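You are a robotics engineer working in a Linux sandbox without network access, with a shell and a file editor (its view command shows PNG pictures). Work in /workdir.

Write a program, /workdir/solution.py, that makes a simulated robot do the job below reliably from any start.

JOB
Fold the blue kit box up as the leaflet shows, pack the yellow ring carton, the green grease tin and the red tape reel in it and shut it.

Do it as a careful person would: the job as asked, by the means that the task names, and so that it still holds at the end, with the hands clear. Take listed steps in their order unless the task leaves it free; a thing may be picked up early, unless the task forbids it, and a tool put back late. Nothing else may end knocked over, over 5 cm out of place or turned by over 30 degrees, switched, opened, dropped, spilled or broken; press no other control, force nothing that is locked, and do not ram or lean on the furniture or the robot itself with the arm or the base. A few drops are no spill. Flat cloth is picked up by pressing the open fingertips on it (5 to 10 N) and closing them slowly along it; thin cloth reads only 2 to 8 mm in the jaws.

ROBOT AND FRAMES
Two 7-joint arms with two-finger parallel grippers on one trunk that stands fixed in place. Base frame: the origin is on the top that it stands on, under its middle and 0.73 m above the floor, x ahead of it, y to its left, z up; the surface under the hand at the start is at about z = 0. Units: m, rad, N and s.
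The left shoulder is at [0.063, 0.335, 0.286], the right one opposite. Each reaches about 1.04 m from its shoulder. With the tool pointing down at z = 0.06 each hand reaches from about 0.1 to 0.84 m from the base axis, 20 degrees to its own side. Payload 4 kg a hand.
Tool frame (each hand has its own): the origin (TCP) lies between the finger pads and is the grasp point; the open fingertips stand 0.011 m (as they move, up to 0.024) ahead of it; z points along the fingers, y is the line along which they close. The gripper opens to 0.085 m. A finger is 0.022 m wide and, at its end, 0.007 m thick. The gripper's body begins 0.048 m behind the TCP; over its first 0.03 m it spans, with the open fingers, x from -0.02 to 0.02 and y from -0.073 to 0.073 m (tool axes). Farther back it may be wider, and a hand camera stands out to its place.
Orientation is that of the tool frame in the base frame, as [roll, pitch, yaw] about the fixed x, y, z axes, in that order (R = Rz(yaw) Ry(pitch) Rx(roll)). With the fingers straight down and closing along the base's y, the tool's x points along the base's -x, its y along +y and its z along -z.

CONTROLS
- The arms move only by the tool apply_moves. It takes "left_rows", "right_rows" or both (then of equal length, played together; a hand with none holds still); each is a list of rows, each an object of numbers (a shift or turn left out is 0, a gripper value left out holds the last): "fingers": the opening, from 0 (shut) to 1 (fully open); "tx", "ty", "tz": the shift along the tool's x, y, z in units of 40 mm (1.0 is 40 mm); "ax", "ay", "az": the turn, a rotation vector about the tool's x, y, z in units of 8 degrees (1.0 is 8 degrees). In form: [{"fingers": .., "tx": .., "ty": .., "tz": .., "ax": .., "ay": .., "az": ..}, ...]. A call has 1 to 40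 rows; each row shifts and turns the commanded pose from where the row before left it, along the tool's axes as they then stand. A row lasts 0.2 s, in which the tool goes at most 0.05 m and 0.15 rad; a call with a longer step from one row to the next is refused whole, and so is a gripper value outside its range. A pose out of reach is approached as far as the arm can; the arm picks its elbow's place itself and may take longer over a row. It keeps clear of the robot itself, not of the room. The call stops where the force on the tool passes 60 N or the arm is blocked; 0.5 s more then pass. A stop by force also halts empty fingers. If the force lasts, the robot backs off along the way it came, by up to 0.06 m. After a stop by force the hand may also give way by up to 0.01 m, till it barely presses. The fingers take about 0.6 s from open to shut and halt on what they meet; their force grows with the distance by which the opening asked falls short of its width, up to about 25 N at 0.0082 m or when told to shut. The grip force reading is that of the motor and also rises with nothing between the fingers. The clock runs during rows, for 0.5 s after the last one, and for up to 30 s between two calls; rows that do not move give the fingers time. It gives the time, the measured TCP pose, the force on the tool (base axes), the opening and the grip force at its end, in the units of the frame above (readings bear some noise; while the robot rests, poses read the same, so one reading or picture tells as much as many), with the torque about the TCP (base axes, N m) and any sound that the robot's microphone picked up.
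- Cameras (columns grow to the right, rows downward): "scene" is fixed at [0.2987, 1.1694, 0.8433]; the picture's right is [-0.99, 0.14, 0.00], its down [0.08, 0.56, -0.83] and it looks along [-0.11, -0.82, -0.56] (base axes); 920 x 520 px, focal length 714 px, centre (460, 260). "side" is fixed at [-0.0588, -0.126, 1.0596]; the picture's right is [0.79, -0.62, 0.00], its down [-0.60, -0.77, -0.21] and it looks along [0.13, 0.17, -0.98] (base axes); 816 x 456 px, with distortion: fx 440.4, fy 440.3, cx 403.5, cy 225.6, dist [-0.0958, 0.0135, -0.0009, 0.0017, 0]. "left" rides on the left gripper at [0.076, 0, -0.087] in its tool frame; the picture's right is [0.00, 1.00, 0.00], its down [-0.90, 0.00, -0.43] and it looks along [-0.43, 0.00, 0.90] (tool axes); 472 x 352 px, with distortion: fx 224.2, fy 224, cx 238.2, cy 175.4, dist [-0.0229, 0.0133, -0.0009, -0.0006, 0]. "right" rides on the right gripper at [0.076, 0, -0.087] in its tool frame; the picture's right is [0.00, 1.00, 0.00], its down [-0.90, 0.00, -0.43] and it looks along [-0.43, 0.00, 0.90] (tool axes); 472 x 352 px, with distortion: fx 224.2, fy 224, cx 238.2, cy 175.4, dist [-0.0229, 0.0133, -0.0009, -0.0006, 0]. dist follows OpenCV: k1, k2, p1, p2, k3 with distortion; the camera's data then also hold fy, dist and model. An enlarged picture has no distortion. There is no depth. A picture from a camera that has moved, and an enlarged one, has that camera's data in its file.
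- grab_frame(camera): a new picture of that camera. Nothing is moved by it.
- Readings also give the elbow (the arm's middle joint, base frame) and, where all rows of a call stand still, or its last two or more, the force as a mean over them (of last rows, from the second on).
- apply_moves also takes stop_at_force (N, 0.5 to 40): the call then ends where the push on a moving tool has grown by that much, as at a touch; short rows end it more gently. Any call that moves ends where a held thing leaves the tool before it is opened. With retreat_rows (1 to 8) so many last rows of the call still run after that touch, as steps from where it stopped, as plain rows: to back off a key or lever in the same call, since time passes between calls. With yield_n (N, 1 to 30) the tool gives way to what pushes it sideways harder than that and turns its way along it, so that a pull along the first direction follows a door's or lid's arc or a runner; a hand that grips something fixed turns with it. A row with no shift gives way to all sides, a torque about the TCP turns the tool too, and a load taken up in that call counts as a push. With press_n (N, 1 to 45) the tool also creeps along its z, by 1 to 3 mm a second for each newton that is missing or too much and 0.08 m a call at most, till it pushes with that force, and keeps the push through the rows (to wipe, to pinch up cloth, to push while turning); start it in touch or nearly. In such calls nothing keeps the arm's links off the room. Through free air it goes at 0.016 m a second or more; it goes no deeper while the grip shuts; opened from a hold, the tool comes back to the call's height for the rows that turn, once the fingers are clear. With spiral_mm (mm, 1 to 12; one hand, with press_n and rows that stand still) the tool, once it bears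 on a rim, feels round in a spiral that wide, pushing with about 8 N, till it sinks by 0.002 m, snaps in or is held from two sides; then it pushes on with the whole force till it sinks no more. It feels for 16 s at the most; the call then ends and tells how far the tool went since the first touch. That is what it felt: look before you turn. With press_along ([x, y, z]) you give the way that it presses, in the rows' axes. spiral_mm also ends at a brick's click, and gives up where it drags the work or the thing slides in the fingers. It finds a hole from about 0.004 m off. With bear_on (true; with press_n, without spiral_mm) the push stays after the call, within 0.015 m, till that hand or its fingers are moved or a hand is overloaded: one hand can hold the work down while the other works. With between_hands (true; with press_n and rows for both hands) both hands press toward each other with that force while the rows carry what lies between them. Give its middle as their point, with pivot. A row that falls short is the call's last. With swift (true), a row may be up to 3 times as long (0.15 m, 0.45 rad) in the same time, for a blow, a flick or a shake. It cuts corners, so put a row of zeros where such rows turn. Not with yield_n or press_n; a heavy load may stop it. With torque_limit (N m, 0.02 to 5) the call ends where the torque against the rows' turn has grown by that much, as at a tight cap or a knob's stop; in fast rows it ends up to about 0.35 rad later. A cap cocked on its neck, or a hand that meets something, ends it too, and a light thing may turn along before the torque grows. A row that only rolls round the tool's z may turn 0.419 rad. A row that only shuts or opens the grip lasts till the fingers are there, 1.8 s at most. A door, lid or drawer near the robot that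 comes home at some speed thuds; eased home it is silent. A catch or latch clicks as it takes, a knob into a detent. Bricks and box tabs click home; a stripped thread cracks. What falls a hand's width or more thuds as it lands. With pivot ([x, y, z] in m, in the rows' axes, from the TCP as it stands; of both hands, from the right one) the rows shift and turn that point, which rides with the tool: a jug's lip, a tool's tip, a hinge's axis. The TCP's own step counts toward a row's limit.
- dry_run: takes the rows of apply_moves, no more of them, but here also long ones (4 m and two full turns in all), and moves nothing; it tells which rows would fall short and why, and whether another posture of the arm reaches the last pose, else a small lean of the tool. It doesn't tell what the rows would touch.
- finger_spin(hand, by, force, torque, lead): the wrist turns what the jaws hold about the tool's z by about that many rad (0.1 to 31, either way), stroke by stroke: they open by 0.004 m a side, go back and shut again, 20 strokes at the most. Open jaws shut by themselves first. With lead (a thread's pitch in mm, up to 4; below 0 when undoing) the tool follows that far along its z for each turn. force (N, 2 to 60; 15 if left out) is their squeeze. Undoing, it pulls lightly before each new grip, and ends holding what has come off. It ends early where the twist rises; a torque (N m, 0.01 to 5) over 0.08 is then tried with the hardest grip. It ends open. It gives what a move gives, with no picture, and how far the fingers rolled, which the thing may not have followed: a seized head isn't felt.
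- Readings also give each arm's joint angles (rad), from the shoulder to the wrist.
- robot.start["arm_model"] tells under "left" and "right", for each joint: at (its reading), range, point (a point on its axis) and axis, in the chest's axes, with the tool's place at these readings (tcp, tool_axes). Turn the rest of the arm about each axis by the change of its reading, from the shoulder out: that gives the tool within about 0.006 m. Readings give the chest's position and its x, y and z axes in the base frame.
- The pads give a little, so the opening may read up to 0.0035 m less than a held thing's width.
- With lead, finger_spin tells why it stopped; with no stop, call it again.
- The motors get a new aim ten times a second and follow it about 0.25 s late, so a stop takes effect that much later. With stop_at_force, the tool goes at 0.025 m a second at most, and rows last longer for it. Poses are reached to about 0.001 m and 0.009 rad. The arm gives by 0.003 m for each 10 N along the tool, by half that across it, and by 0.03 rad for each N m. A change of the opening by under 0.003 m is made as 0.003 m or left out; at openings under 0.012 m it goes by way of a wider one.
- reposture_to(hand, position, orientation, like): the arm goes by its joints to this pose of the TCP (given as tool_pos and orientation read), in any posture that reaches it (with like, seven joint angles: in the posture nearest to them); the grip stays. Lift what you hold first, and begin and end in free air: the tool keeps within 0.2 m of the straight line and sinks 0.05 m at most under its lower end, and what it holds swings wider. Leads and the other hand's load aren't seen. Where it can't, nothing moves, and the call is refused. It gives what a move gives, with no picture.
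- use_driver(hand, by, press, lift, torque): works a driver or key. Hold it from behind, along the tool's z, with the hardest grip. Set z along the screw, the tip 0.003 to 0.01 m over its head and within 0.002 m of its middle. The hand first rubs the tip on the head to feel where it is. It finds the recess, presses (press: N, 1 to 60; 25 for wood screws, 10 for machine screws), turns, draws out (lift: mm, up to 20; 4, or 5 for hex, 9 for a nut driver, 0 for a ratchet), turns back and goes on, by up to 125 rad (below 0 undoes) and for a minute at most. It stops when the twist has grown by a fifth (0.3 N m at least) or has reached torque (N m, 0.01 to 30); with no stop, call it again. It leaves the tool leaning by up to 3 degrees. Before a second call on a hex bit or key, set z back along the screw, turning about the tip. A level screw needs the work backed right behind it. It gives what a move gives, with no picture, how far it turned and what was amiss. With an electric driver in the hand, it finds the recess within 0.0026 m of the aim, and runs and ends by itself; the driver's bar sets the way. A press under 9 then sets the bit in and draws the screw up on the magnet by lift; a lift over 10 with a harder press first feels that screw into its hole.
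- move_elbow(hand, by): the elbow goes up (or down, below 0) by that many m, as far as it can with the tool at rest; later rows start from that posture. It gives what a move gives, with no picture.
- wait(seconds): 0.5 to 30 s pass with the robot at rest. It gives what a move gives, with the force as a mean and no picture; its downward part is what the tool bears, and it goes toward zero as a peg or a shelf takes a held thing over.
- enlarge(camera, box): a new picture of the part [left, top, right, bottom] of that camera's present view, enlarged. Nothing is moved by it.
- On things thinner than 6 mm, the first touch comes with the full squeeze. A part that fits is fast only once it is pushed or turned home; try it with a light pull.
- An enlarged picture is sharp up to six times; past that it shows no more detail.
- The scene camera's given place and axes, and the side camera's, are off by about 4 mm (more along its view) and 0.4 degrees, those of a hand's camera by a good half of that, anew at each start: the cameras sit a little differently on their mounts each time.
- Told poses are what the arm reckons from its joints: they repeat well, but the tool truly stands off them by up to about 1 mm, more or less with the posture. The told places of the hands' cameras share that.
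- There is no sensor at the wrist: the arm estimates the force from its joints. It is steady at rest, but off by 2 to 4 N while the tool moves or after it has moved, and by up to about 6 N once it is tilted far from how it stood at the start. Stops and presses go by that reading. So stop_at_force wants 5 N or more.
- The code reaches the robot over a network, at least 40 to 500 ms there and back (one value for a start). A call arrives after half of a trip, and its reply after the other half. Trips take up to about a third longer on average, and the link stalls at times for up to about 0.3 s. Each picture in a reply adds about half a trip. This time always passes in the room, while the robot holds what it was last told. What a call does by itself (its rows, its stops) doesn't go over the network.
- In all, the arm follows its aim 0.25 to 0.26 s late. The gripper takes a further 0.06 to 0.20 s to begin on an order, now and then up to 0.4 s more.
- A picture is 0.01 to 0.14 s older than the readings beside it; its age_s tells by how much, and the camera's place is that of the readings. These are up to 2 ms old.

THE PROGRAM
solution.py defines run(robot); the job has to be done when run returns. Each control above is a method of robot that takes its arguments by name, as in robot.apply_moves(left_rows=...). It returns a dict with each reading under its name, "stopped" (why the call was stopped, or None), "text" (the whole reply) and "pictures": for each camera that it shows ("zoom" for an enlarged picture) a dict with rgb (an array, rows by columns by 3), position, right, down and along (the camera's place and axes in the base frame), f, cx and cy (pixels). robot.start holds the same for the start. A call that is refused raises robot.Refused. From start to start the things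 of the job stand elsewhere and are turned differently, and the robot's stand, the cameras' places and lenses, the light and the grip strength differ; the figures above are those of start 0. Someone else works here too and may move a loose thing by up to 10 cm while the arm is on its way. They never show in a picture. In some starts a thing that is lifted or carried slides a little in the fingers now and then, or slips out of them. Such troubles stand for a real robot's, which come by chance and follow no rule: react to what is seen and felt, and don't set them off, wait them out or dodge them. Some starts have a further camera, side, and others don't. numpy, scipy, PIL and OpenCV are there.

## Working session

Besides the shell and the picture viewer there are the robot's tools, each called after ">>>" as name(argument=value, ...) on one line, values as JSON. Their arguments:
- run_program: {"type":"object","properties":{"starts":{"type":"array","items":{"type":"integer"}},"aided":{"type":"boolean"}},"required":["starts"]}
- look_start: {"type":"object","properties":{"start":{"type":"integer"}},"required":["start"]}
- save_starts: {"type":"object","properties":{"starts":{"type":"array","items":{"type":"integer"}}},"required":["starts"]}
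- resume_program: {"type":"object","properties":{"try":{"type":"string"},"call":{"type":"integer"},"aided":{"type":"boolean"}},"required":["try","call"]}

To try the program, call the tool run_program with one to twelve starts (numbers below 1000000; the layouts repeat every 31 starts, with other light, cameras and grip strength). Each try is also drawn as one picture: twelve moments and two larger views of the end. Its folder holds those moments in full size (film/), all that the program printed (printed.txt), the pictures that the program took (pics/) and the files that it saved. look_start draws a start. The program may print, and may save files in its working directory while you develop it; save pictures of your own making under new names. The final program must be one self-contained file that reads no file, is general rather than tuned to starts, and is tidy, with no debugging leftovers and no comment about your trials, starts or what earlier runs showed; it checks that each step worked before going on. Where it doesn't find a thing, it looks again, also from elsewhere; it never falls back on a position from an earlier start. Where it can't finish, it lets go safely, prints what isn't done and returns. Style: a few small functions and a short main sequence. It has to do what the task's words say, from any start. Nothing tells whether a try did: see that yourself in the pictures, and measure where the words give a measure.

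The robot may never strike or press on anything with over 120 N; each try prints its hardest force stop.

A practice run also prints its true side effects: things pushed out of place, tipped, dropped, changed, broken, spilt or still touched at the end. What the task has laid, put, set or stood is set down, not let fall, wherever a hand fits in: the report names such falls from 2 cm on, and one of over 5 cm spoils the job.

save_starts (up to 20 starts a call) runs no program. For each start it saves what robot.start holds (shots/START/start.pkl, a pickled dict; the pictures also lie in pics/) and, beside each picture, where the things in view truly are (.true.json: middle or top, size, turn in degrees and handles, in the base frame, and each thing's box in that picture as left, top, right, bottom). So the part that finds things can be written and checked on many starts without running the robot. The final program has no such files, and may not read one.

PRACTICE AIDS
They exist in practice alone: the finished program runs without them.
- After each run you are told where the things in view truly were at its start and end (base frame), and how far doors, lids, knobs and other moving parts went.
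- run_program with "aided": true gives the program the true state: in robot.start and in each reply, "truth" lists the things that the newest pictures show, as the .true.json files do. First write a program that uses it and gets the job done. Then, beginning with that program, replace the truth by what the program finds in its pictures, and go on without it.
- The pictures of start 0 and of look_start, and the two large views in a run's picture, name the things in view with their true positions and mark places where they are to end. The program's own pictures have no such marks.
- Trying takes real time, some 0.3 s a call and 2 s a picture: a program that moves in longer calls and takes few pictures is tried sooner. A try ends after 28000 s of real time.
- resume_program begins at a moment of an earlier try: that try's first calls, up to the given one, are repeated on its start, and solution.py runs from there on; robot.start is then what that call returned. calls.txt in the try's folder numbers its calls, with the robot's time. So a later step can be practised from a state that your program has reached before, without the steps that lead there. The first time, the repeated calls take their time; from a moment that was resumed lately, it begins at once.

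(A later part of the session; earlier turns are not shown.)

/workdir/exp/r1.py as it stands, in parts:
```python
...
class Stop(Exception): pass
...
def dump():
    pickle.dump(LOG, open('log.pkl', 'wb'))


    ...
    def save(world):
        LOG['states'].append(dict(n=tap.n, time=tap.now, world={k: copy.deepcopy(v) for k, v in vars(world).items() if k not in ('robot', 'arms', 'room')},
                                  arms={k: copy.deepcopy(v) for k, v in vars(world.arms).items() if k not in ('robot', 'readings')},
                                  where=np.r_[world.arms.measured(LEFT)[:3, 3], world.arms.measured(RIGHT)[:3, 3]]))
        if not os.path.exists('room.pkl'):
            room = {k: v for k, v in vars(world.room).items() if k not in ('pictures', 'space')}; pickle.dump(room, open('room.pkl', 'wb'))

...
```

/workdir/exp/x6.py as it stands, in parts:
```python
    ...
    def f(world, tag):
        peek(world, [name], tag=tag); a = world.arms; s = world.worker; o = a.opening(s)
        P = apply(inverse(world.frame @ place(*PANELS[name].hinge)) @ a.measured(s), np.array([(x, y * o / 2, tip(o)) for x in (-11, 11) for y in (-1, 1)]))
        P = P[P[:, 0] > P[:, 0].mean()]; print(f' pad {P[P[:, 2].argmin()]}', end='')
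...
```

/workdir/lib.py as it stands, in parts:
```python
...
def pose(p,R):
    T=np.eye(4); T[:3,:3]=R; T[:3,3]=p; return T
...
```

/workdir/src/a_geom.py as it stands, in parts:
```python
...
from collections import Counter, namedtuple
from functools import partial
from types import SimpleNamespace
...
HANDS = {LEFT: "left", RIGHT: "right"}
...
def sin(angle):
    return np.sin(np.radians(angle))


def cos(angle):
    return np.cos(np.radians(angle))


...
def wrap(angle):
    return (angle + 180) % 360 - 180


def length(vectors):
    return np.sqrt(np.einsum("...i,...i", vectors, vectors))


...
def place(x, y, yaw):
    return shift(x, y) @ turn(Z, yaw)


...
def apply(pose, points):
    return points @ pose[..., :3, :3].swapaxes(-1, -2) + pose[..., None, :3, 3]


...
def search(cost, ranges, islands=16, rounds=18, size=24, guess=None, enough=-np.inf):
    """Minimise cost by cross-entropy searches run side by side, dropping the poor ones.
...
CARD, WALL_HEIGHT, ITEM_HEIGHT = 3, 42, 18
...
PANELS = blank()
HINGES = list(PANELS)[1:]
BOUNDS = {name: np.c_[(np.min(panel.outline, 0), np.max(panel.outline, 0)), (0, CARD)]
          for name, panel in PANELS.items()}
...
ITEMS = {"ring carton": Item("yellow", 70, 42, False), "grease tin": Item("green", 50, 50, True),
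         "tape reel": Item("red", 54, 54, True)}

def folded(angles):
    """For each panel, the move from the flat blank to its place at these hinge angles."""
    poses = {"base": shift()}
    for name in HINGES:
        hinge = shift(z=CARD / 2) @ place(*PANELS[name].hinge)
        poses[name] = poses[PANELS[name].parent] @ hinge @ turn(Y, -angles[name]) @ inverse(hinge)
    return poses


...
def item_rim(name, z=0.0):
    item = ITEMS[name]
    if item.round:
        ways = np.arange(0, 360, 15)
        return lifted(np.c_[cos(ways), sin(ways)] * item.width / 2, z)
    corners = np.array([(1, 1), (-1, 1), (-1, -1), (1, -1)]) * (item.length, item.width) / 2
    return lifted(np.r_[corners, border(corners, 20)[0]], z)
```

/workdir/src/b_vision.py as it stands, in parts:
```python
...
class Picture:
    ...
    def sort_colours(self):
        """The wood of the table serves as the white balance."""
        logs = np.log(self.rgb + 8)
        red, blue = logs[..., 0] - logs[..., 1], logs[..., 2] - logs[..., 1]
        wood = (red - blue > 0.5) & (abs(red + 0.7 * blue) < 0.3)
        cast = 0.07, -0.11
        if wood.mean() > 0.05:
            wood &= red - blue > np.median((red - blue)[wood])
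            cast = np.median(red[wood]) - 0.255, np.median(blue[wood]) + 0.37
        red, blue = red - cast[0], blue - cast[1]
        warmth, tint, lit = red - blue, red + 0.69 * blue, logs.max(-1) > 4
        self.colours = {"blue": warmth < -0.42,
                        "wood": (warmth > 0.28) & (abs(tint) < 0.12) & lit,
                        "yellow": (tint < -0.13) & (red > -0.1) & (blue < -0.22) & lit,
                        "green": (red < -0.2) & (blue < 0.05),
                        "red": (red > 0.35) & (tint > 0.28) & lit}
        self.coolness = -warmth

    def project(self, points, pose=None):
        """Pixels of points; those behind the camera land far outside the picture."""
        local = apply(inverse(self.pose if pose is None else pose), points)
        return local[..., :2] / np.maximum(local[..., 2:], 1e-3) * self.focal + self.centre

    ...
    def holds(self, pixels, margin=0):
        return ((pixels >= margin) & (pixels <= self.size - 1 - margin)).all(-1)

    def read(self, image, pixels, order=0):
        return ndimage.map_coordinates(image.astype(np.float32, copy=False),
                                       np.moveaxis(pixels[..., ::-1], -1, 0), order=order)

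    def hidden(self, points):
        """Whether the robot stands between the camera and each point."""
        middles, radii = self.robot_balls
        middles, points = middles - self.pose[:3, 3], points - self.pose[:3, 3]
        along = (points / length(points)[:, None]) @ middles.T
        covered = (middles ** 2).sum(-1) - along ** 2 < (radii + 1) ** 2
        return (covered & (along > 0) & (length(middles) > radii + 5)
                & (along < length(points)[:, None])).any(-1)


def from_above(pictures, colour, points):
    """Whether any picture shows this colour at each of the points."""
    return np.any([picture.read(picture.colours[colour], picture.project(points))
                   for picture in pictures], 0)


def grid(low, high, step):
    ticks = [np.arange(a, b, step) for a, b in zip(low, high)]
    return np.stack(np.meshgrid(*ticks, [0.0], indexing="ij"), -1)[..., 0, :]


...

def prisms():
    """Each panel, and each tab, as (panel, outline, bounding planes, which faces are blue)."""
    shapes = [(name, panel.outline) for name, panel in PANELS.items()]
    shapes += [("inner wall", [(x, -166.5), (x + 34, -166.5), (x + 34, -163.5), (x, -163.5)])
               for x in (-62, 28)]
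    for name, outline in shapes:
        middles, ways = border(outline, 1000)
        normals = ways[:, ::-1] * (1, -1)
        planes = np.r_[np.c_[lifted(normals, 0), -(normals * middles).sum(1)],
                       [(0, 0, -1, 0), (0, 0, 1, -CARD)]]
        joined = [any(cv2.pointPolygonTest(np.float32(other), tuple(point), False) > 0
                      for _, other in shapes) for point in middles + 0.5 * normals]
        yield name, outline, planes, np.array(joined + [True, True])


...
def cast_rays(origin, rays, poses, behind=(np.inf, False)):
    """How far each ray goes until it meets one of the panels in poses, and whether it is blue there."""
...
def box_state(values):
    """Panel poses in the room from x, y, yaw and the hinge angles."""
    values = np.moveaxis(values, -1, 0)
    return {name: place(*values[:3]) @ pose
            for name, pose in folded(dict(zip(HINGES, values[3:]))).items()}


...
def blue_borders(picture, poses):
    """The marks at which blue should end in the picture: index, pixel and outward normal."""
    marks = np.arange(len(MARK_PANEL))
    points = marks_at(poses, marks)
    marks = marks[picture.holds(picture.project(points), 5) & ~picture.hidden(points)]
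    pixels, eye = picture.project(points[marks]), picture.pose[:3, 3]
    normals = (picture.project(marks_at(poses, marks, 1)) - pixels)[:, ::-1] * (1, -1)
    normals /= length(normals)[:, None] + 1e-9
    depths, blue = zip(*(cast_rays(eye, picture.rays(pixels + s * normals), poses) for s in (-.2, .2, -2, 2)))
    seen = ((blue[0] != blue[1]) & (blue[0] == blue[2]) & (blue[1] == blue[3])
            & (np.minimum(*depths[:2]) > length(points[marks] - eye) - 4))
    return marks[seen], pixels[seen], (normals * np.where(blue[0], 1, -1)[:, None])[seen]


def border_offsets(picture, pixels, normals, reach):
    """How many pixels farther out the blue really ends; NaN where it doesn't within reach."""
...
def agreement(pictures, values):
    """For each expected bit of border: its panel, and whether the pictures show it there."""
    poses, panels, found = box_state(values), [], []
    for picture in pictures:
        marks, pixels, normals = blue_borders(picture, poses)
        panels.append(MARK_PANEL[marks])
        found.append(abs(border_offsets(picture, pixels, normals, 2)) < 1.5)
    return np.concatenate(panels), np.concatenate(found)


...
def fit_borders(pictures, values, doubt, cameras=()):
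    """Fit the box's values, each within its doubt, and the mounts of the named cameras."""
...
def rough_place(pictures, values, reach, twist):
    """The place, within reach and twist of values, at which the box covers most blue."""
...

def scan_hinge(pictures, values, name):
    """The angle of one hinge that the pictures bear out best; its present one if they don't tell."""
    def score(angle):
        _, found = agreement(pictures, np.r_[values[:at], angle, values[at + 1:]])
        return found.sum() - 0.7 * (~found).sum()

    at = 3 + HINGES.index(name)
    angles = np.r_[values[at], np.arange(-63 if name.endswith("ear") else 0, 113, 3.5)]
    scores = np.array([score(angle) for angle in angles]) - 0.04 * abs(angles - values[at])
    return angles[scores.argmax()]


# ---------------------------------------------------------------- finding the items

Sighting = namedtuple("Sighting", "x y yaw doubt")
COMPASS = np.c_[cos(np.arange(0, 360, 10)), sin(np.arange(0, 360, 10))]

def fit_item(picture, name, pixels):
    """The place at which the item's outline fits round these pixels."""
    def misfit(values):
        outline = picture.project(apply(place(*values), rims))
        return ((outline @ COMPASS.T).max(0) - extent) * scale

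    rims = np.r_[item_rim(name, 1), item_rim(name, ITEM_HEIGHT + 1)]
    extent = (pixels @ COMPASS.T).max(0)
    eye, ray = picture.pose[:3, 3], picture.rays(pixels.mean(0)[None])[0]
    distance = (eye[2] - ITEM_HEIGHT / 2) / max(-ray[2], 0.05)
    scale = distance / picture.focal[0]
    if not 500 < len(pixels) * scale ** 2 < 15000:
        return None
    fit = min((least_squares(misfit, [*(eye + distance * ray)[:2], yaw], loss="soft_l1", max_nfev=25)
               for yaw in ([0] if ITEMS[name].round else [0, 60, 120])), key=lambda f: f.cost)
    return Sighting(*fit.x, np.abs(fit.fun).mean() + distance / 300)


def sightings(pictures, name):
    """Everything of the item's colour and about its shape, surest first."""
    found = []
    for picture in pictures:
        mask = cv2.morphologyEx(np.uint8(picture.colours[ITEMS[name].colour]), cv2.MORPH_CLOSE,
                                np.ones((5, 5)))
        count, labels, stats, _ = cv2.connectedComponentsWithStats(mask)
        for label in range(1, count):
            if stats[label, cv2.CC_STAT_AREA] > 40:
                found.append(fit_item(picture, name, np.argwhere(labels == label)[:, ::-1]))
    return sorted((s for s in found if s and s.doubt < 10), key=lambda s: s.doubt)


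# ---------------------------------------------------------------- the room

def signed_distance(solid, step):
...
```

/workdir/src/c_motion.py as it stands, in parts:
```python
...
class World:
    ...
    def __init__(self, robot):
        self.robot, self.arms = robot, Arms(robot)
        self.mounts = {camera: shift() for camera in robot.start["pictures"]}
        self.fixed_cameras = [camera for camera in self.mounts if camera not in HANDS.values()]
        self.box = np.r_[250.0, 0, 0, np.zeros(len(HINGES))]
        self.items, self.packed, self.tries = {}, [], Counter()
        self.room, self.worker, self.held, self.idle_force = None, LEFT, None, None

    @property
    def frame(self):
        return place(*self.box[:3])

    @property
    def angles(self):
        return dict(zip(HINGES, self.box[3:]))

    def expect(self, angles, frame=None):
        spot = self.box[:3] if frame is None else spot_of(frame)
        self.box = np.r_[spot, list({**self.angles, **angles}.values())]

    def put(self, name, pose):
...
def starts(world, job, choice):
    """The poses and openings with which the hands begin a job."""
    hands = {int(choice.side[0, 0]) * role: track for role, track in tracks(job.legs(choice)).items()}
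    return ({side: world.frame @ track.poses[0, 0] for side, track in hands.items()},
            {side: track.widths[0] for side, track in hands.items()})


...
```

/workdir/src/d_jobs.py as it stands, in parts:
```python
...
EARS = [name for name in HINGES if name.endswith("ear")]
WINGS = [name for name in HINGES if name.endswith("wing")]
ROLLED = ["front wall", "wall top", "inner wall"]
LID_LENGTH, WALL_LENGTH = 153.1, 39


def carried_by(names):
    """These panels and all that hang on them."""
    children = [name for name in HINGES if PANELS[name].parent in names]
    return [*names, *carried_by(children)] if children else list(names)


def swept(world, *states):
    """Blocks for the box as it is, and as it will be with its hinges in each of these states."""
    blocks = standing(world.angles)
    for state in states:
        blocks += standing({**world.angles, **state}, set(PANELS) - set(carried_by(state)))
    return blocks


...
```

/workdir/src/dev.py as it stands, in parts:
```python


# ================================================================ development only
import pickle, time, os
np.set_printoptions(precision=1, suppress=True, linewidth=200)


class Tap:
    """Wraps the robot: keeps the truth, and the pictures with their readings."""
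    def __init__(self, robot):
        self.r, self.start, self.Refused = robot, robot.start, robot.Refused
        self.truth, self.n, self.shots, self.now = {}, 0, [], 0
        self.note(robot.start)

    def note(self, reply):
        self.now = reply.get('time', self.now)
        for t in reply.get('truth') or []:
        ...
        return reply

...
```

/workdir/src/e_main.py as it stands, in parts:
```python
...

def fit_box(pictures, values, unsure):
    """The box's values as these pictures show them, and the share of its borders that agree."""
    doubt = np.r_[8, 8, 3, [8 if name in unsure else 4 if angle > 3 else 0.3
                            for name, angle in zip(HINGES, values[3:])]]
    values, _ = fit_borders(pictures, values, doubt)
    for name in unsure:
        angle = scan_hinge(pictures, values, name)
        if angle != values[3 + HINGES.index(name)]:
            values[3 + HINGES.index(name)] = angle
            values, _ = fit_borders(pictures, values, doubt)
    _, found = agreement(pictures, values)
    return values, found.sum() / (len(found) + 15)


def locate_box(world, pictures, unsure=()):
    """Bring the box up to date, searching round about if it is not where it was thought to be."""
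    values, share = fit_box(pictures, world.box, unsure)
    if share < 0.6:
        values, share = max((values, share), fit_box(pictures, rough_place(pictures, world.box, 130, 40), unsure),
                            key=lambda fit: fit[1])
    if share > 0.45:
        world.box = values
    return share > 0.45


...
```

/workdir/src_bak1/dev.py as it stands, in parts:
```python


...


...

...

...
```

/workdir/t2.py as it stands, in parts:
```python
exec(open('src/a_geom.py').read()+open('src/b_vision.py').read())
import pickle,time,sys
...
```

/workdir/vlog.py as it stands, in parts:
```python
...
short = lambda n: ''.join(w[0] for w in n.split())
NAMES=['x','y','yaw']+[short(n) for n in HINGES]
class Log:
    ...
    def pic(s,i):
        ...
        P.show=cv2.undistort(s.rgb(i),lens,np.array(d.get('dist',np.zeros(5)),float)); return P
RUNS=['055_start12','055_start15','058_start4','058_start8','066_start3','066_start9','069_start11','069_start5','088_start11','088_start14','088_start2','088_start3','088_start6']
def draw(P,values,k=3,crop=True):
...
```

View /workdir/v/a.png

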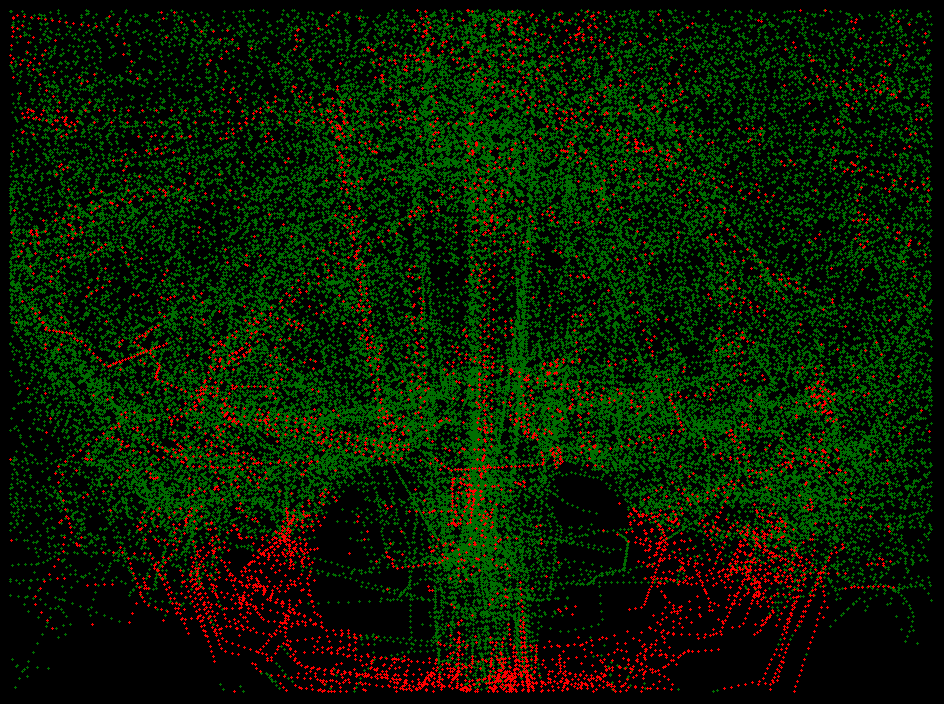

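```bash
cd /workdir; python - <<'E'
s=open('src/b_vision.py').read()
a=s.index('    def hidden(self'); b=s.index('def from_above')
s=s[:a]+'''    def hidden(self, points):
        """Whether the robot stands between the camera and each point."""
        middles, radii = self.robot_balls
        middles, points = middles - self.eye, points - self.eye
        rays = points / length(points)[:, None]
        along = rays @ middles.T
        covered = (middles ** 2).sum(-1) - along ** 2 < (radii + 1) ** 2
        linkage = (self.camera in HANDS.values()) & (rays @ self.pose[:3, :3] @ (0, 1, -0.33) > 0)
        return linkage | (covered & (along > 0) & (length(middles) > radii + 5)
                          & (along < length(points)[:, None])).any(-1)

    @cached_property
    def votes(self):
        """Rays that miss the robot, each with a vote for (1) or against (-1) blue card."""
        pixels = grid((2, 2), self.size - 2, 2.5).reshape(-1, 3)[:, :2]
        pixels = pixels[~self.hidden(self.eye + 600 * self.rays(pixels))]
        return self.rays(pixels), np.clip(4 * self.read(self.coolness, pixels, 1) - 1, -1, 1)


'''+s[b:]
s=s.replace('''    def project(self, points''','''    @property
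    def eye(self):
        return self.pose[:3, 3]

    def project(self, points''')
s=s.replace("pixels, eye = picture.project(points[marks]), picture.pose[:3, 3]","pixels, eye = picture.project(points[marks]), picture.eye")
s=s.replace("eye, ray = picture.pose[:3, 3],","eye, ray = picture.eye,")
s=s.replace("found.append(abs(border_offsets(picture, pixels, normals, 2)) < 1.5)","found.append(np.isfinite(border_offsets(picture, pixels, normals, 2.5)))")
a=s.index('def scan_hinge'); b=s.index('# ---------------------------------------------------------------- finding the items')
s=s[:a]+'''def rater(pictures, values, hinges):
    """A function that counts the votes for values that differ from these only in the named hinges."""
    def part(values, moving):
        return {name: pose for name, pose in box_state(values).items() if (name in carried_by(hinges)) == moving}

    def rate(values):
        return sum(picture.votes[1][cast_rays(picture.eye, picture.votes[0], part(values, True), rest)[1]].sum()
                   for picture, rest in zip(pictures, rests))

    rests = [cast_rays(picture.eye, picture.votes[0], part(values, False)) for picture in pictures]
    return rate


def with_angles(values, angles):
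    return np.r_[values[:3], list({**dict(zip(HINGES, values[3:])), **angles}.values())]


def scan_hinges(pictures, values, hinges):
    """Turn one hinge after another to the angle that the pictures bear out best."""
    for name in hinges:
        rate, now = rater(pictures, values, [name]), values[3 + HINGES.index(name)]
        angles = np.r_[now, np.arange(-60 if name in EARS else 0, 113, 4)]
        scores = [rate(with_angles(values, {name: a})) - 4 * (a != now) - 0.15 * abs(a - now) for a in angles]
        values = with_angles(values, {name: angles[np.argmax(scores)]})
    return values


'''+s[b:]
open('src/b_vision.py','w').write(s)
s=open('src/d_jobs.py').read()
a=s.index('def carried_by'); b=s.index('def swept')
cb=s[a:b]; s=s[:a]+s[b:]
a=s.index('SIDES = '); b=s.index('LID_LENGTH, WALL')
gr=s[a:b]; s=s[:a]+s[b:]
open('src/d_jobs.py','w').write(s)
s=open('src/a_geom.py').read()
s=s.replace('def folded(',cb+'def folded(').replace('BOUNDS = {',gr+'BOUNDS = {').replace('from functools import partial','from functools import cached_property, partial')
open('src/a_geom.py','w').write(s)
E
cat > v6.py <<'E'
from vlog import *
REST=[dict(zip(ROLLED,a)) for a in ((48,40,3),(52,52,57),(20,94,4))]
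def fine(pics,v,unsure=()):
    return fit_borders(pics,v,np.r_[8,8,3,[6 if n in unsure else 3 if abs(a)>3 else .3 for n,a in zip(HINGES,v[3:])]])[0]
for r in RUNS[int(sys.argv[1])::2]:
    G=Log(r); last=None
    for i,l in [(i,l) for i,l in enumerate(G.looks) if l['kind']=='box']:
        before=last; last=l['true']
        if not l['unsure'] or before is None or r=='088_start3' and i>=60: continue
        t0=time.process_time(); pics=[G.pic(j) for j in l['pics']]; U=l['unsure']
        v=fine(pics,l['prior'],U); old={n:before[3+HINGES.index(n)] for n in U}
        rate=rater(pics,v,U); starts=[v,with_angles(v,old)]+[with_angles(v,a) for a in REST if 'front wall' in U]
        s0=[rate(s) for s in starts]
        v=scan_hinges(pics,starts[np.argmax(s0)],U); s1=rate(v); v=fine(pics,v,U)
        pan,found=agreement(pics,v); err=v-l['true']
        bad=[f'{NAMES[k]} {v[k]:.0f}/{l["true"][k]:.0f}' for k in l['fresh'] if abs(err[k])>(2.5 if k<2 else 1.5 if k==2 else 6)]
        own=np.isin(pan,[list(PANELS).index(n) for n in (ROLLED if 'front wall' in U else U[:1])])
        if bad or s1-min(s0[:2])<60 or found.mean()<.8: print(r[4:],i,short(U[0]),f'gain {s1-s0[0]:.0f} {s1-s0[1]:.0f} share {found.mean():.2f} own {found[own].sum()}/{own.sum()}',bad,f'{time.process_time()-t0:.1f}s')
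E
python v6.py 0 > v/o0 & python v6.py 1 > v/o1; wait; cat v/o0 v/o1
```

```text
start12 6 ls gain 0 94 share 0.78 own 50/50 ['lfe -0/-8', 'lbe -0/-8'] 0.4s
start12 26 rs gain 0 1376 share 0.86 own 32/36 ['rfe -0/-32', 'rbe -0/-10'] 0.5s
start12 56 fw gain 405 1338 share 0.87 own 22/33 ['wt 52/36', 'iw 55/68'] 0.7s
start12 61 fw gain 673 342 share 0.85 own 28/50 ['fw 43/15', 'iw 5/70'] 0.9s
start12 71 ls gain 7 0 share 0.87 own 52/52 [] 0.5s
start12 76 ls gain 15 4 share 0.89 own 59/59 ['lfe 86/80'] 0.4s
start12 86 fw gain 801 113 share 0.84 own 25/53 ['fw 50/14', 'iw 5/66'] 0.7s
start12 96 ls gain 9 5 share 0.91 own 58/58 [] 0.5s
start12 101 fw gain 1010 162 share 0.91 own 109/118 ['wt 37/31', 'iw 63/69'] 0.9s
start12 106 ls gain 15 81 share 0.90 own 58/58 ['lfe 87/80'] 0.4s
start12 111 ls gain 0 3 share 0.98 own 51/51 [] 0.4s
start12 131 rs gain 0 31 share 0.93 own 36/39 [] 0.5s
start12 141 ls gain 20 0 share 0.92 own 57/57 [] 0.4s
start12 146 ls gain 25 0 share 0.92 own 57/57 [] 0.4s
start12 151 ls gain 13 0 share 0.90 own 59/59 [] 0.4s
start4 6 ls gain 0 1627 share 0.95 own 37/39 ['lbe -16/-30'] 0.7s
start3 1 rs gain 4 2004 share 0.92 own 50/58 ['rbe -18/-40'] 0.6s
start3 16 lfe gain 0 18 share 0.84 own 20/22 [] 0.5s
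start11 11 ls gain 0 3282 share 0.94 own 125/131 ['lfe -19/-30'] 0.8s
start11 65 ls gain 46 393 share 0.76 own 28/48 [] 0.6s
start11 70 rs gain 14 1008 share 0.80 own 63/66 ['wt 85/54', 'iw 91/57'] 0.6s
start2 20 ls gain 0 1459 share 0.92 own 32/32 ['lbe -15/-34'] 0.8s
start2 25 rs gain 136 1129 share 0.98 own 23/23 ['rbe -15/-38'] 0.8s
start2 50 fw gain 0 2491 share 0.92 own 49/50 ['wt 95/89'] 0.9s
start6 26 ls gain 210 1662 share 0.82 own 84/109 ['lbe -43/-36'] 0.7s
start6 40 rs gain 0 2204 share 0.95 own 63/64 ['rbe -15/-36'] 0.6s
start15 6 ls gain 519 1107 share 0.95 own 22/22 ['lfe 0/-6', 'lbe -0/-6'] 0.4s
start15 11 ls gain 0 106 share 0.94 own 23/23 ['lfe -0/-13', 'lbe -0/-13'] 0.4s
start15 40 rs gain 20 1325 share 0.92 own 54/54 ['rfe 0/-15', 'rbe 1/-15'] 0.5s
start15 45 rbe gain 0 28 share 0.78 own 10/10 [] 0.6s
start15 55 rs gain 5 0 share 0.98 own 43/44 [] 0.4s
start15 65 lbe gain 0 72 share 0.95 own 9/11 ['lbe 87/80'] 0.5s
start15 75 fw gain 733 1356 share 0.89 own 103/115 ['wt 45/30', 'iw 56/69'] 0.9s
start15 80 fw gain 1202 470 share 0.78 own 88/151 ['wt 88/30', 'iw 12/71'] 0.8s
start15 95 fw gain 1399 276 share 0.87 own 52/64 ['wt 90/26', 'iw 1/68'] 0.7s
start15 105 rs gain 21 0 share 0.95 own 49/52 [] 0.5s
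start15 110 rs gain 15 0 share 0.95 own 51/53 [] 0.5s
start15 160 rs gain 2 0 share 0.78 own 52/55 [] 0.4s
start8 1 ls gain 22 1662 share 0.86 own 40/60 ['lfe -22/-31', 'lbe -16/-31'] 0.6s
start8 46 fw gain 6 3001 share 0.96 own 57/63 ['wt 89/79', 'iw 90/99'] 0.6s
start8 51 llw gain 0 967 share 0.80 own 72/122 [] 0.3s
start8 61 rlw gain 11 1270 share 0.76 own 67/119 [] 0.3s
start9 1 ls gain 66 1925 share 0.77 own 47/103 ['lfe -18/-38'] 0.6s
start9 6 rs gain 218 2590 share 0.78 own 66/115 [] 0.8s
start9 16 lbe gain 0 264 share 0.79 own 37/45 [] 0.6s
start9 21 lfe gain 0 87 share 0.78 own 22/24 [] 0.6s
start9 26 rfe gain 63 113 share 0.10 own 1/9 ['x 320/354', 'y -297/-309', 'yaw -103/-94', 'rs 49/88', 'rfe 67/52'] 0.5s
start9 46 fw gain 0 2635 share 0.93 own 44/45 ['wt 85/95'] 0.8s
start5 11 ls gain 12 1586 share 0.97 own 56/56 ['lbe -5/-13'] 0.8s
start5 26 rbe gain 0 161 share 0.92 own 40/42 ['lbe -6/-13'] 0.5s
start3 1 ls gain 0 2146 share 0.97 own 62/63 ['lbe -15/-32'] 0.6s
```

```bash
cd /workdir; cat > v7.py <<'E'
from vlog import *
def fine(pics,v,unsure=()):
    return fit_borders(pics,v,np.r_[8,8,3,[6 if n in unsure else 3 if abs(a)>3 else .3 for n,a in zip(HINGES,v[3:])]])[0]
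def joint(pics,v,U,isl,rounds,size):
    rate=rater(pics,v,U); now=np.array([v[3+HINGES.index(n)] for n in U])
    def cost(p):
        return np.array([0.15*abs(a-now).sum()-rate(with_angles(v,dict(zip(U,a)))) for a in np.hstack(list(vars(p).values()))])
    b,_=search(cost,{n:(-60 if n in EARS else 0,112) for n in U},isl,rounds,size,guess=dict(zip(U,now)))
    return with_angles(v,vars(b))
C=[('055_start12',56),('055_start12',61),('055_start12',86),('055_start12',101),('055_start15',75),('055_start15',80),('055_start15',95),('058_start8',41),('058_start8',76),('088_start3',56)]
for r,i in C[int(sys.argv[1])::2]:
    G=Log(r); l=G.looks[i]; pics=[G.pic(j) for j in l['pics']]; U=l['unsure']; ix=[3+HINGES.index(n) for n in U]
    v=fine(pics,l['prior'],U); rate=rater(pics,v,U); t=with_angles(v,dict(zip(U,l['true'][ix])))
    print(r,i,'true',t[ix],int(rate(t)-rate(v)),end=' ')
    for a in ((4,8,20),(8,12,15)):
        t0=time.process_time(); w=joint(pics,v,U,*a); g=rate(w)-rate(v); w=fine(pics,w,U); print('|',w[ix].round(),int(g),f'{time.process_time()-t0:.1f}s',end=' ')
    print()
E
python v7.py 0 > v/o0 & python v7.py 1 > v/o1; wait; cat v/o0 v/o1
```

```text
055_start12 56 true [51.1 36.3 68.4] 381 | [48. 85. 19.] 457 2.4s | [56. 15. 89.] 421 3.5s 
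055_start12 86 true [14.1 31.  65.6] 867 | [13. 42. 55.] 892 2.2s | [ 9. 94. -0.] 899 4.9s 
055_start15 75 true [50.9 29.9 69.2] 795 | [47. 79. 89.] 850 2.9s | [48. 59. 41.] 896 5.0s 
055_start15 95 true [14.8 25.6 68.2] 1362 | [10. 85.  7.] 1446 2.6s | [10. 78. 15.] 1460 4.0s 
058_start8 76 true [41.8  0. ] -878 | [22.  6.] 9 3.2s | [22.  6.] 11 5.7s 
055_start12 61 true [15.  36.2 69.9] 777 | [13. 46. 62.] 821 2.4s | [13. 49. 60.] 828 3.4s 
055_start12 101 true [13.7 31.1 69.4] 1008 | [13. 48. 53.] 1062 2.2s | [14. 37. 64.] 1058 4.7s 
055_start15 80 true [15.9 29.8 71.3] 1259 | [13. 66. 37.] 1238 2.9s | [15. 45. 57.] 1343 4.9s 
058_start8 41 true [-0.  0. -0.] 2884 | [-2. 27. 20.] 2834 2.6s | [-1.  1.  1.] 2884 3.6s 
088_start3 56 true [15.5  7. ] -133 | [16. 14.] 23 3.1s | [16. 14.] 23 5.5s 
```

```bash
cd /workdir; python - <<'E'
from vlog import *
ims=[]
for r,ii in (('058_start8',(76,81)),('088_start3',(56,60))):
  G=Log(r)
  for i in ii:
    l=G.looks[i]; pics=[G.pic(j) for j in l['pics']]
    ims.append(np.hstack([draw(P,l['true'],1) for P in pics]))
Image.fromarray(np.vstack([np.hstack(ims[:2]),np.hstack(ims[2:])])).save('v/a.png')
E
ls runs/088_start3/film; sed -n 200,225p runs/088_start3/calls.txt | cut -c1-200
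```

```text
00_0s.png
01_20s.png
02_47s.png
03_75s.png
04_100s.png
05_134s.png
06_193s.png
07_254s.png
08_328s.png
09_412s.png
10_566s.png
11_699s.png
200 426.2 s grab_frame
201 426.4 s grab_frame
202 429.7 s apply_moves
203 431.1 s apply_moves
204 431.2 s grab_frame
205 431.4 s grab_frame
206 433.4 s apply_moves
207 434.6 s apply_moves
208 435.6 s apply_moves
209 436.9 s apply_moves
210 437.9 s apply_moves
211 451.4 s apply_moves
212 455.1 s apply_moves
213 455.2 s grab_frame
214 455.4 s grab_frame
215 461.1 s apply_moves
216 462.7 s apply_moves
217 464.1 s apply_moves
218 464.2 s grab_frame
219 464.4 s grab_frame
220 466.3 s apply_moves
221 467.6 s apply_moves
222 467.7 s grab_frame
223 467.9 s grab_frame
224 499.4 s apply_moves
225 500.6 s apply_moves
```

View /workdir/v/a.png

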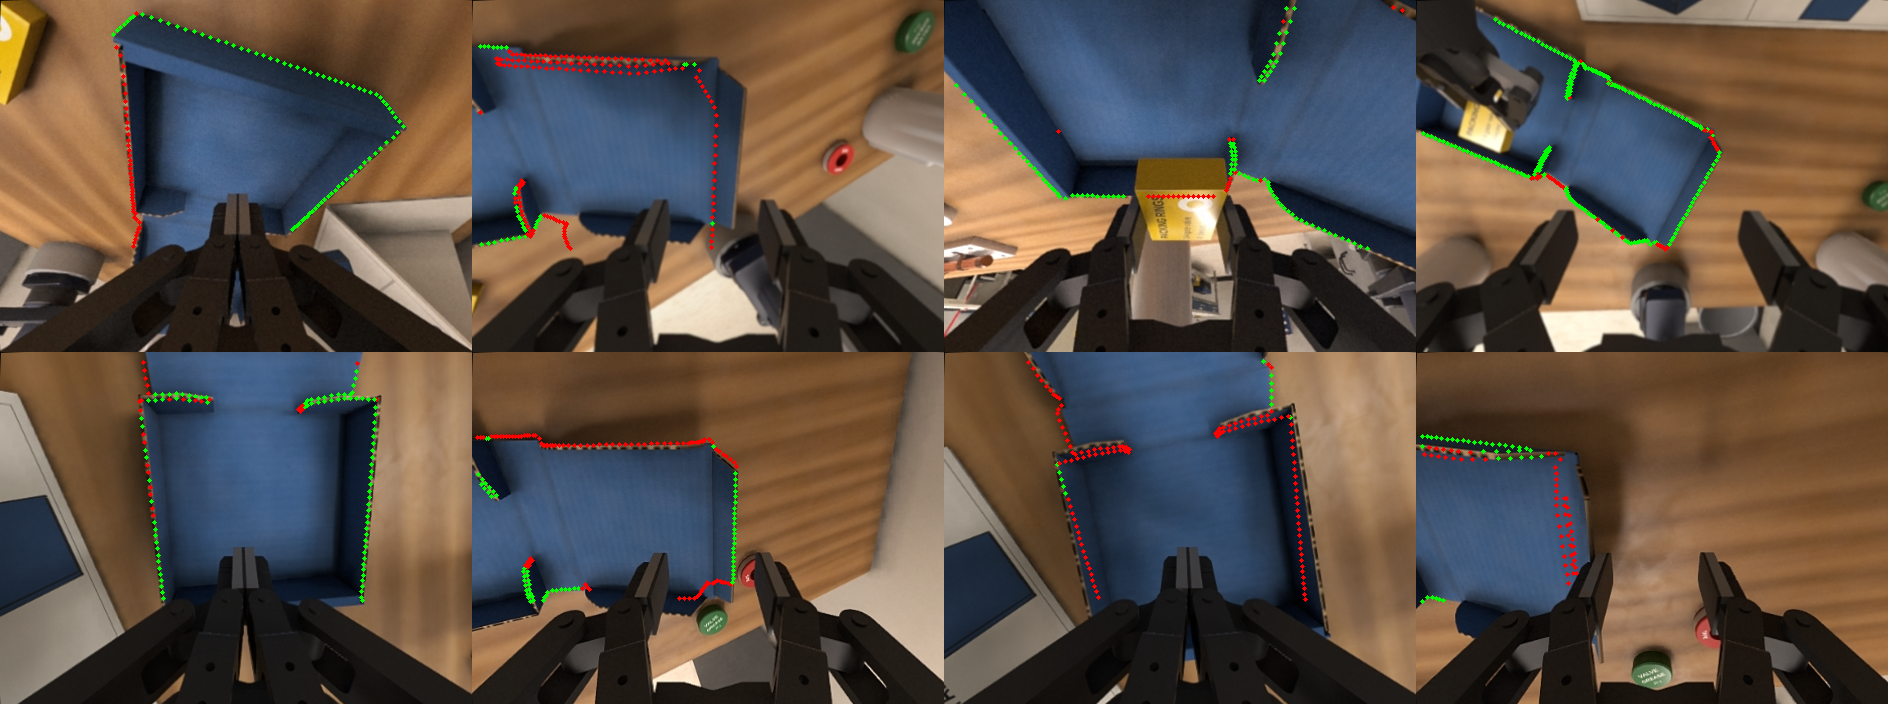

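```bash
cd /workdir; python - <<'E'
s=open('src/b_vision.py').read()
a=s.index('def rater'); b=s.index('# ---------------------------------------------------------------- finding the items')
s=s[:a]+'''def with_angles(values, angles):
    return np.r_[values[:3], list({**dict(zip(HINGES, values[3:])), **angles}.values())]


def rough_angles(pictures, values, hinges):
    """The values with the angles of these hinges at which the box covers most blue."""
    def part(angles, moving):
        poses = box_state(with_angles(values, dict(zip(hinges, angles))))
        return {name: pose for name, pose in poses.items() if (name in carried_by(hinges)) == moving}

    def cost(angles):
        poses = part(angles, True)
        return 0.4 * abs(angles - now).sum() - sum(
            picture.votes[1][cast_rays(picture.eye, picture.votes[0], poses, rest)[1]].sum()
            for picture, rest in zip(pictures, rests))

    now = np.array([values[3 + HINGES.index(name)] for name in hinges])
    rests = [cast_rays(picture.eye, picture.votes[0], part(now, False)) for picture in pictures]
    best, _ = search(lambda p: np.apply_along_axis(cost, 1, np.hstack(list(vars(p).values()))),
                     {name: (-55 * (name in EARS), 112) for name in hinges}, islands=min(2 * len(hinges), 6),
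                     rounds=10, size=15, guess=dict(zip(hinges, now)))
    return with_angles(values, vars(best))


def fit_box(pictures, values, unsure=()):
    """The box's values close to these, the share of its borders that agree, and each panel's tally."""
    doubt = [6 if name in unsure else 3 if abs(angle) > 3 else 0.3 for name, angle in zip(HINGES, values[3:])]
    values, _ = fit_borders(pictures, values, np.r_[8, 8, 3, doubt])
    panels, found = agreement(pictures, values)
    return Fit(values, found.sum() / (len(found) + 15),
               *(dict(zip(PANELS, np.bincount(panels[which], minlength=len(PANELS)))) for which in (found, ~found)))


'''+s[b:]
s=s.replace('def prisms():','Fit = namedtuple("Fit", "values share hits misses")\n\n\ndef prisms():')
open('src/b_vision.py','w').write(s)
s=open('src/e_main.py').read()
a=s.index('def fit_box'); b=s.index('def locate_box')
s=s[:a]+s[b:]
open('src/e_main.py','w').write(s)
E
cat > v8.py <<'E'
from vlog import *
rng=np.random.default_rng(1); out=[]
for r in RUNS[int(sys.argv[1])::2]:
    G=Log(r)
    for i,l in [(i,l) for i,l in enumerate(G.looks) if l['kind']=='box' and 0 in l['fresh']][1:60:4]:
        if r=='088_start3' and i>=60: continue
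        pics=[G.pic(j) for j in l['pics']]; v=l['true'].copy(); a=rng.uniform(0,360); d=rng.uniform(12,100)
        v[:3]+=d*cos(a),d*sin(a),rng.uniform(-20,20)*rng.integers(2)
        good=fit_box(pics,l['true']); f=fit_box(pics,v); g=fit_box(pics,rough_place(pics,v,130,40))
        e=lambda f:(length(f.values[:2]-l['true'][:2]),abs(wrap(f.values[2]-l['true'][2])))
        out.append((good.share,d,f.share,*e(f),g.share,*e(g)))
pickle.dump(out,open(f'v/res{sys.argv[1]}.pkl','wb'))
E
python v8.py 0 & python v8.py 1; wait; cat > v8s.py <<'E'
import pickle,numpy as np
np.set_printoptions(precision=2,suppress=True,linewidth=200)
r=np.array(sum([pickle.load(open(f'/workdir/v/res{i}.pkl','rb')) for i in (0,1)],[]))
print(len(r),'true shares',np.sort(r[:,0])[:12])
for k in (2,5):
    ok=(r[:,k+1]<4)&(r[:,k+2]<2); print('ok',ok.sum(),'low shares',np.sort(r[ok,k])[:5],'wrong with high share',r[~ok][np.argsort(-r[~ok,k])][:8,[k,k+1]].T)
E
python v8s.py
```

```text
106 true shares [0.27 0.67 0.73 0.73 0.73 0.74 0.74 0.76 0.76 0.77 0.77 0.77]
ok 8 low shares [0.72 0.74 0.76 0.81 0.87] wrong with high share [[ 0.43  0.36  0.34  0.33  0.3   0.24  0.22  0.19]
 [49.21  9.22 17.24 12.75 17.71 40.43 82.64 85.17]]
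ok 102 low shares [0.63 0.67 0.7  0.72 0.72] wrong with high share [[ 0.52  0.48  0.42  0.28]
 [10.31 10.44 11.6   6.63]]
```

```bash
cd /workdir; cat > i0.py <<'E'
from vlog import *
# collect (picture, item, true place) cases
cases=[]
for r in RUNS+['058_start12','068_start9','080_start5','069_start0','069_start14','069_start15','069_start17','066_start4','066_start6','088_start5','058_start3','055_start3']:
    try: G=Log(r)
    except Exception as e: print(r,e); continue
    T={}
    for l in G.looks:
        if l['kind']=='item' and l['true']:
            t=l['true']; 
            for j in l['pics']: cases.append((r,j,l['name'],t['centre'][0]*1000,t['centre'][1]*1000,t['yaw'],t['centre'][2]*1000,l['packed'],l['reach'],l['box']))
pickle.dump(cases,open('v/items.pkl','wb')); print(len(cases))
rng=np.random.default_rng(0); tiles={n:[] for n in ITEMS}; logs={}
for k in rng.permutation(len(cases)):
    r,j,n,x,y,yaw,z,packed,reach,_=cases[k]
    if len(tiles[n])>=24 or sum(t[0]==r for t in tiles[n])>=2: continue
    G=logs.setdefault(r,None) or Log(r); logs[r]=G; P=G.pic(j); c=np.array([[x,y,z]]); px=P.project(c)
    if not P.holds(px,15)[0] or P.hidden(c)[0]: continue
    s=55*224/length(c[0]-P.eye); M=np.array([[75/s,0,75-75/s*px[0,0]],[0,75/s,75-75/s*px[0,1]]])
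    tiles[n].append((r,cv2.warpAffine(P.show,M,(150,150),flags=cv2.INTER_LINEAR)))
rows=[]
for n in ITEMS:
    t=[a for _,a in tiles[n]]+[np.zeros((150,150,3),np.uint8)]*24; rows+=[np.hstack(t[:12]),np.hstack(t[12:24])]
Image.fromarray(np.vstack(rows)).save('v/a.png')
E
python i0.py
```

```text
1397
```

View /workdir/v/a.png

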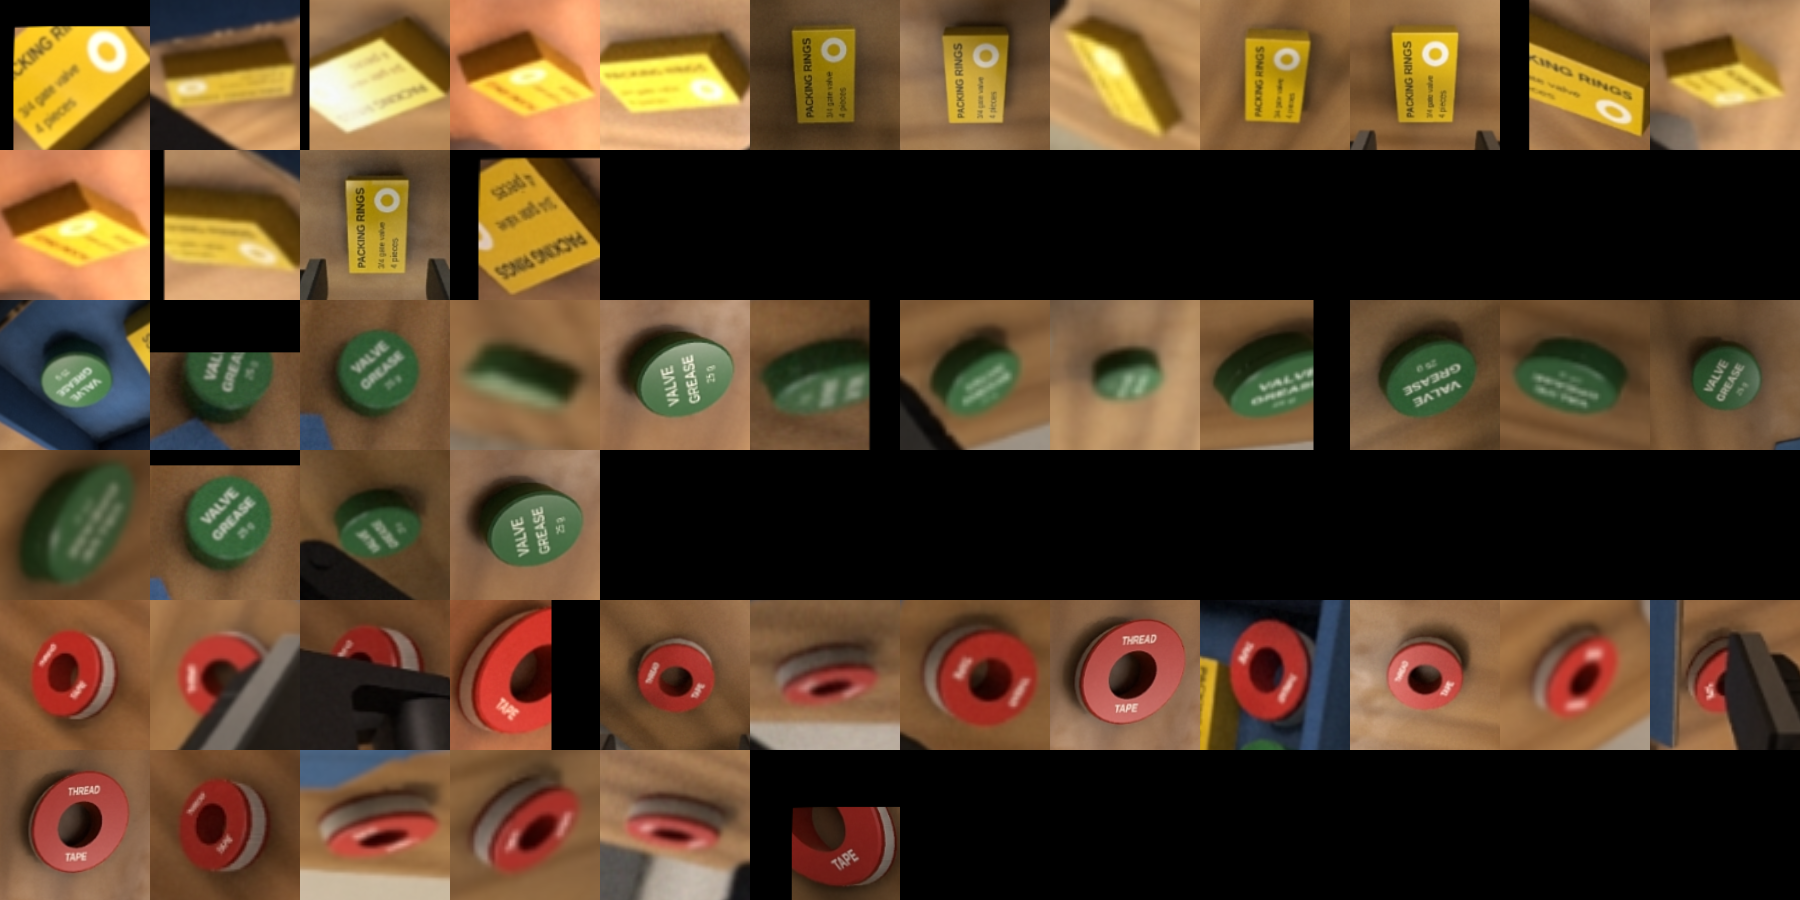

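```bash
cd /workdir; python - <<'E'
s=open('src/b_vision.py').read()
a=s.index('def fit_item'); b=s.index('# ---------------------------------------------------------------- the room')
s=s[:a]+'''def fit_item(picture, name, pixels):
    """The place at which the item's outline fits round these pixels, which may leave out its sides."""
    def misfit(values):
        top, foot = ((picture.project(apply(place(*values), rim)) @ COMPASS.T).max(0) for rim in rims)
        return (np.clip(extent, top, np.maximum(top, foot)) - extent) * scale

    rims = item_rim(name, ITEM_HEIGHT + 1), item_rim(name, 1)
    extent = (pixels @ COMPASS.T).max(0)
    ray = picture.rays(pixels.mean(0)[None])[0]
    distance = (picture.eye[Z] - ITEM_HEIGHT) / max(-ray[Z], 0.05)
    scale = distance / picture.focal[0]
    if not 500 < len(pixels) * scale ** 2 < 15000:
        return None
    fit = min((least_squares(misfit, [*(picture.eye + distance * ray)[:2], yaw], loss="soft_l1", max_nfev=25)
               for yaw in ([0] if ITEMS[name].round else [0, 60, 120])), key=lambda f: f.cost)
    outline = apply(place(*fit.x), np.vstack(rims))
    unseen = np.mean(~picture.holds(picture.project(outline), 3) | picture.hidden(outline))
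    return Sighting(*fit.x, 3 * np.abs(fit.fun).mean() + scale / max(-ray[Z], 0.05) + 20 * unseen)


def sightings(pictures, name):
    """Everything of the item's colour and about its shape, surest first. Glare may whiten it."""
    found = []
    for picture in pictures:
        colour = picture.colours[ITEMS[name].colour]
        for mask in (colour, colour | picture.colours["glare"]):
            count, labels = cv2.connectedComponents(cv2.morphologyEx(np.uint8(mask), cv2.MORPH_CLOSE, np.ones((5, 5))))
            found += [fit_item(picture, name, np.argwhere(labels == label)[:, ::-1])
                      for label in range(1, count) if colour[labels == label].sum() > 40]
    return sorted({s for s in found if s and s.doubt < 10}, key=lambda s: s.doubt)


'''+s[b:]
s=s.replace('''"red": (red > 0.35) & (tint > 0.28) & lit}''','''"red": (red > 0.35) & (tint > 0.28) & lit,
                        "glare": (logs.min(-1) > 5) & (warmth < 0.25)}''')
open('src/b_vision.py','w').write(s)
E
cat > i1.py <<'E'
from vlog import *
cases=pickle.load(open('v/items.pkl','rb')); logs={}; out=[]; last=None
for k,(r,j,n,x,y,yaw,z,packed,reach,box) in enumerate(cases):
    if (j//2)%2!=int(sys.argv[1]): continue
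    G=logs.get(r) or Log(r); logs[r]=G
    if last!=(r,j): P=G.pic(j); last=(r,j)
    o=apply(place(x,y,yaw),np.r_[item_rim(n,0),item_rim(n,18)]); vis=np.mean(P.holds(P.project(o),3)&~P.hidden(o)); d=length(P.eye-(x,y,9))
    S=[(length(np.array(s[:2])-(x,y)),abs(wrap(2*(s.yaw-yaw))/2),s.doubt,s.x,s.y) for s in sightings([P],n)]
    out.append((k,n,vis,d,packed,reach,S))
pickle.dump(out,open(f'v/res{sys.argv[1]}.pkl','wb'))
E
cat > i1s.py <<'E'
import pickle,numpy as np
np.set_printoptions(precision=1,suppress=True,linewidth=200)
R=sum([pickle.load(open(f'/workdir/v/res{i}.pkl','rb')) for i in (0,1)],[]); C=pickle.load(open('/workdir/v/items.pkl','rb'))
for n in ('ring carton','grease tin','tape reel'):
    r=[a for a in R if a[1]==n]; full=[a for a in r if a[2]==1 and a[3]<450]
    near=[min([s for s in a[6] if s[0]<40],key=lambda s:s[2],default=(99,0,99))[:3] for a in full]; near=np.array(near)
    print(n,len(r),'fully in view',len(full),'err pct',np.percentile(near[:,0],(50,90,97)),'doubt',np.percentile(near[:,2],(50,90,97)),'yaw',np.percentile(near[:,1],(50,90,97)))
    print('   bad',[(a[0],int(a[3]),round(s[0]),round(s[2],1)) for a,s in zip(full,near.tolist()) if s[0]>4 or s[2]>6][:14])
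    A=[(a[0],*s) for a in r for s in a[6]]; A=np.array(A)
    for lo,hi in ((0,3),(3,4),(4,5),(5,7),(7,10)):
        b=A[(A[:,3]>=lo)&(A[:,3]<hi)]; t=b[b[:,1]<40]
        print('   doubt',lo,hi,'true',len(t),np.percentile(t[:,1],(50,90,100)) if len(t) else '','false',[(int(k),int(d)) for k,d,*_ in b[b[:,1]>=40]][:6],(b[:,1]>=40).sum())
E
time (python i1.py 0 & python i1.py 1; wait); python i1s.py
```

```text
ring carton 477 fully in view 11 err pct [1.7 2.4 3.3] doubt [1.6 2.3 2.4] yaw [0.7 1.  1. ]
   bad []
   doubt 0 3 true 18 [1.7 2.8 3.7] false [] 0
   doubt 3 4 true 1 [1.6 1.6 1.6] false [] 0
   doubt 4 5 true 0  false [] 0
   doubt 5 7 true 0  false [] 0
   doubt 7 10 true 6 [ 4.4 11.9 11.9] false [] 0
grease tin 450 fully in view 14 err pct [2.9 3.4 3.5] doubt [2.5 3.3 3.4] yaw [77.5 86.  87.2]
   bad []
   doubt 0 3 true 10 [2.9 3.4 3.6] false [] 0
   doubt 3 4 true 6 [3.3 3.4 3.4] false [] 0
   doubt 4 5 true 0  false [] 0
   doubt 5 7 true 1 [5.5 5.5 5.5] false [] 0
   doubt 7 10 true 6 [4.3 8.4 8.9] false [] 0
tape reel 470 fully in view 16 err pct [ 2.6  9.7 12.8] doubt [2.2 8.1 8.9] yaw [41.6 56.1 60.2]
   bad [(538, 440, 5, 3.9), (1096, 412, 11, 7.4), (1285, 437, 8, 8.3), (1291, 437, 9, 7.8), (1307, 412, 15, 9.3)]
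   doubt 0 3 true 17 [1.9 3.2 3.5] false [] 0
   doubt 3 4 true 2 [4.4 4.9 5.1] false [] 0
   doubt 4 5 true 0  false [] 0
   doubt 5 7 true 1 [6.4 6.4 6.4] false [] 0
   doubt 7 10 true 5 [ 8.6 13.  14.5] false [] 0
real	0m41.018s
user	0m46.192s
sys	0m0.707s
```

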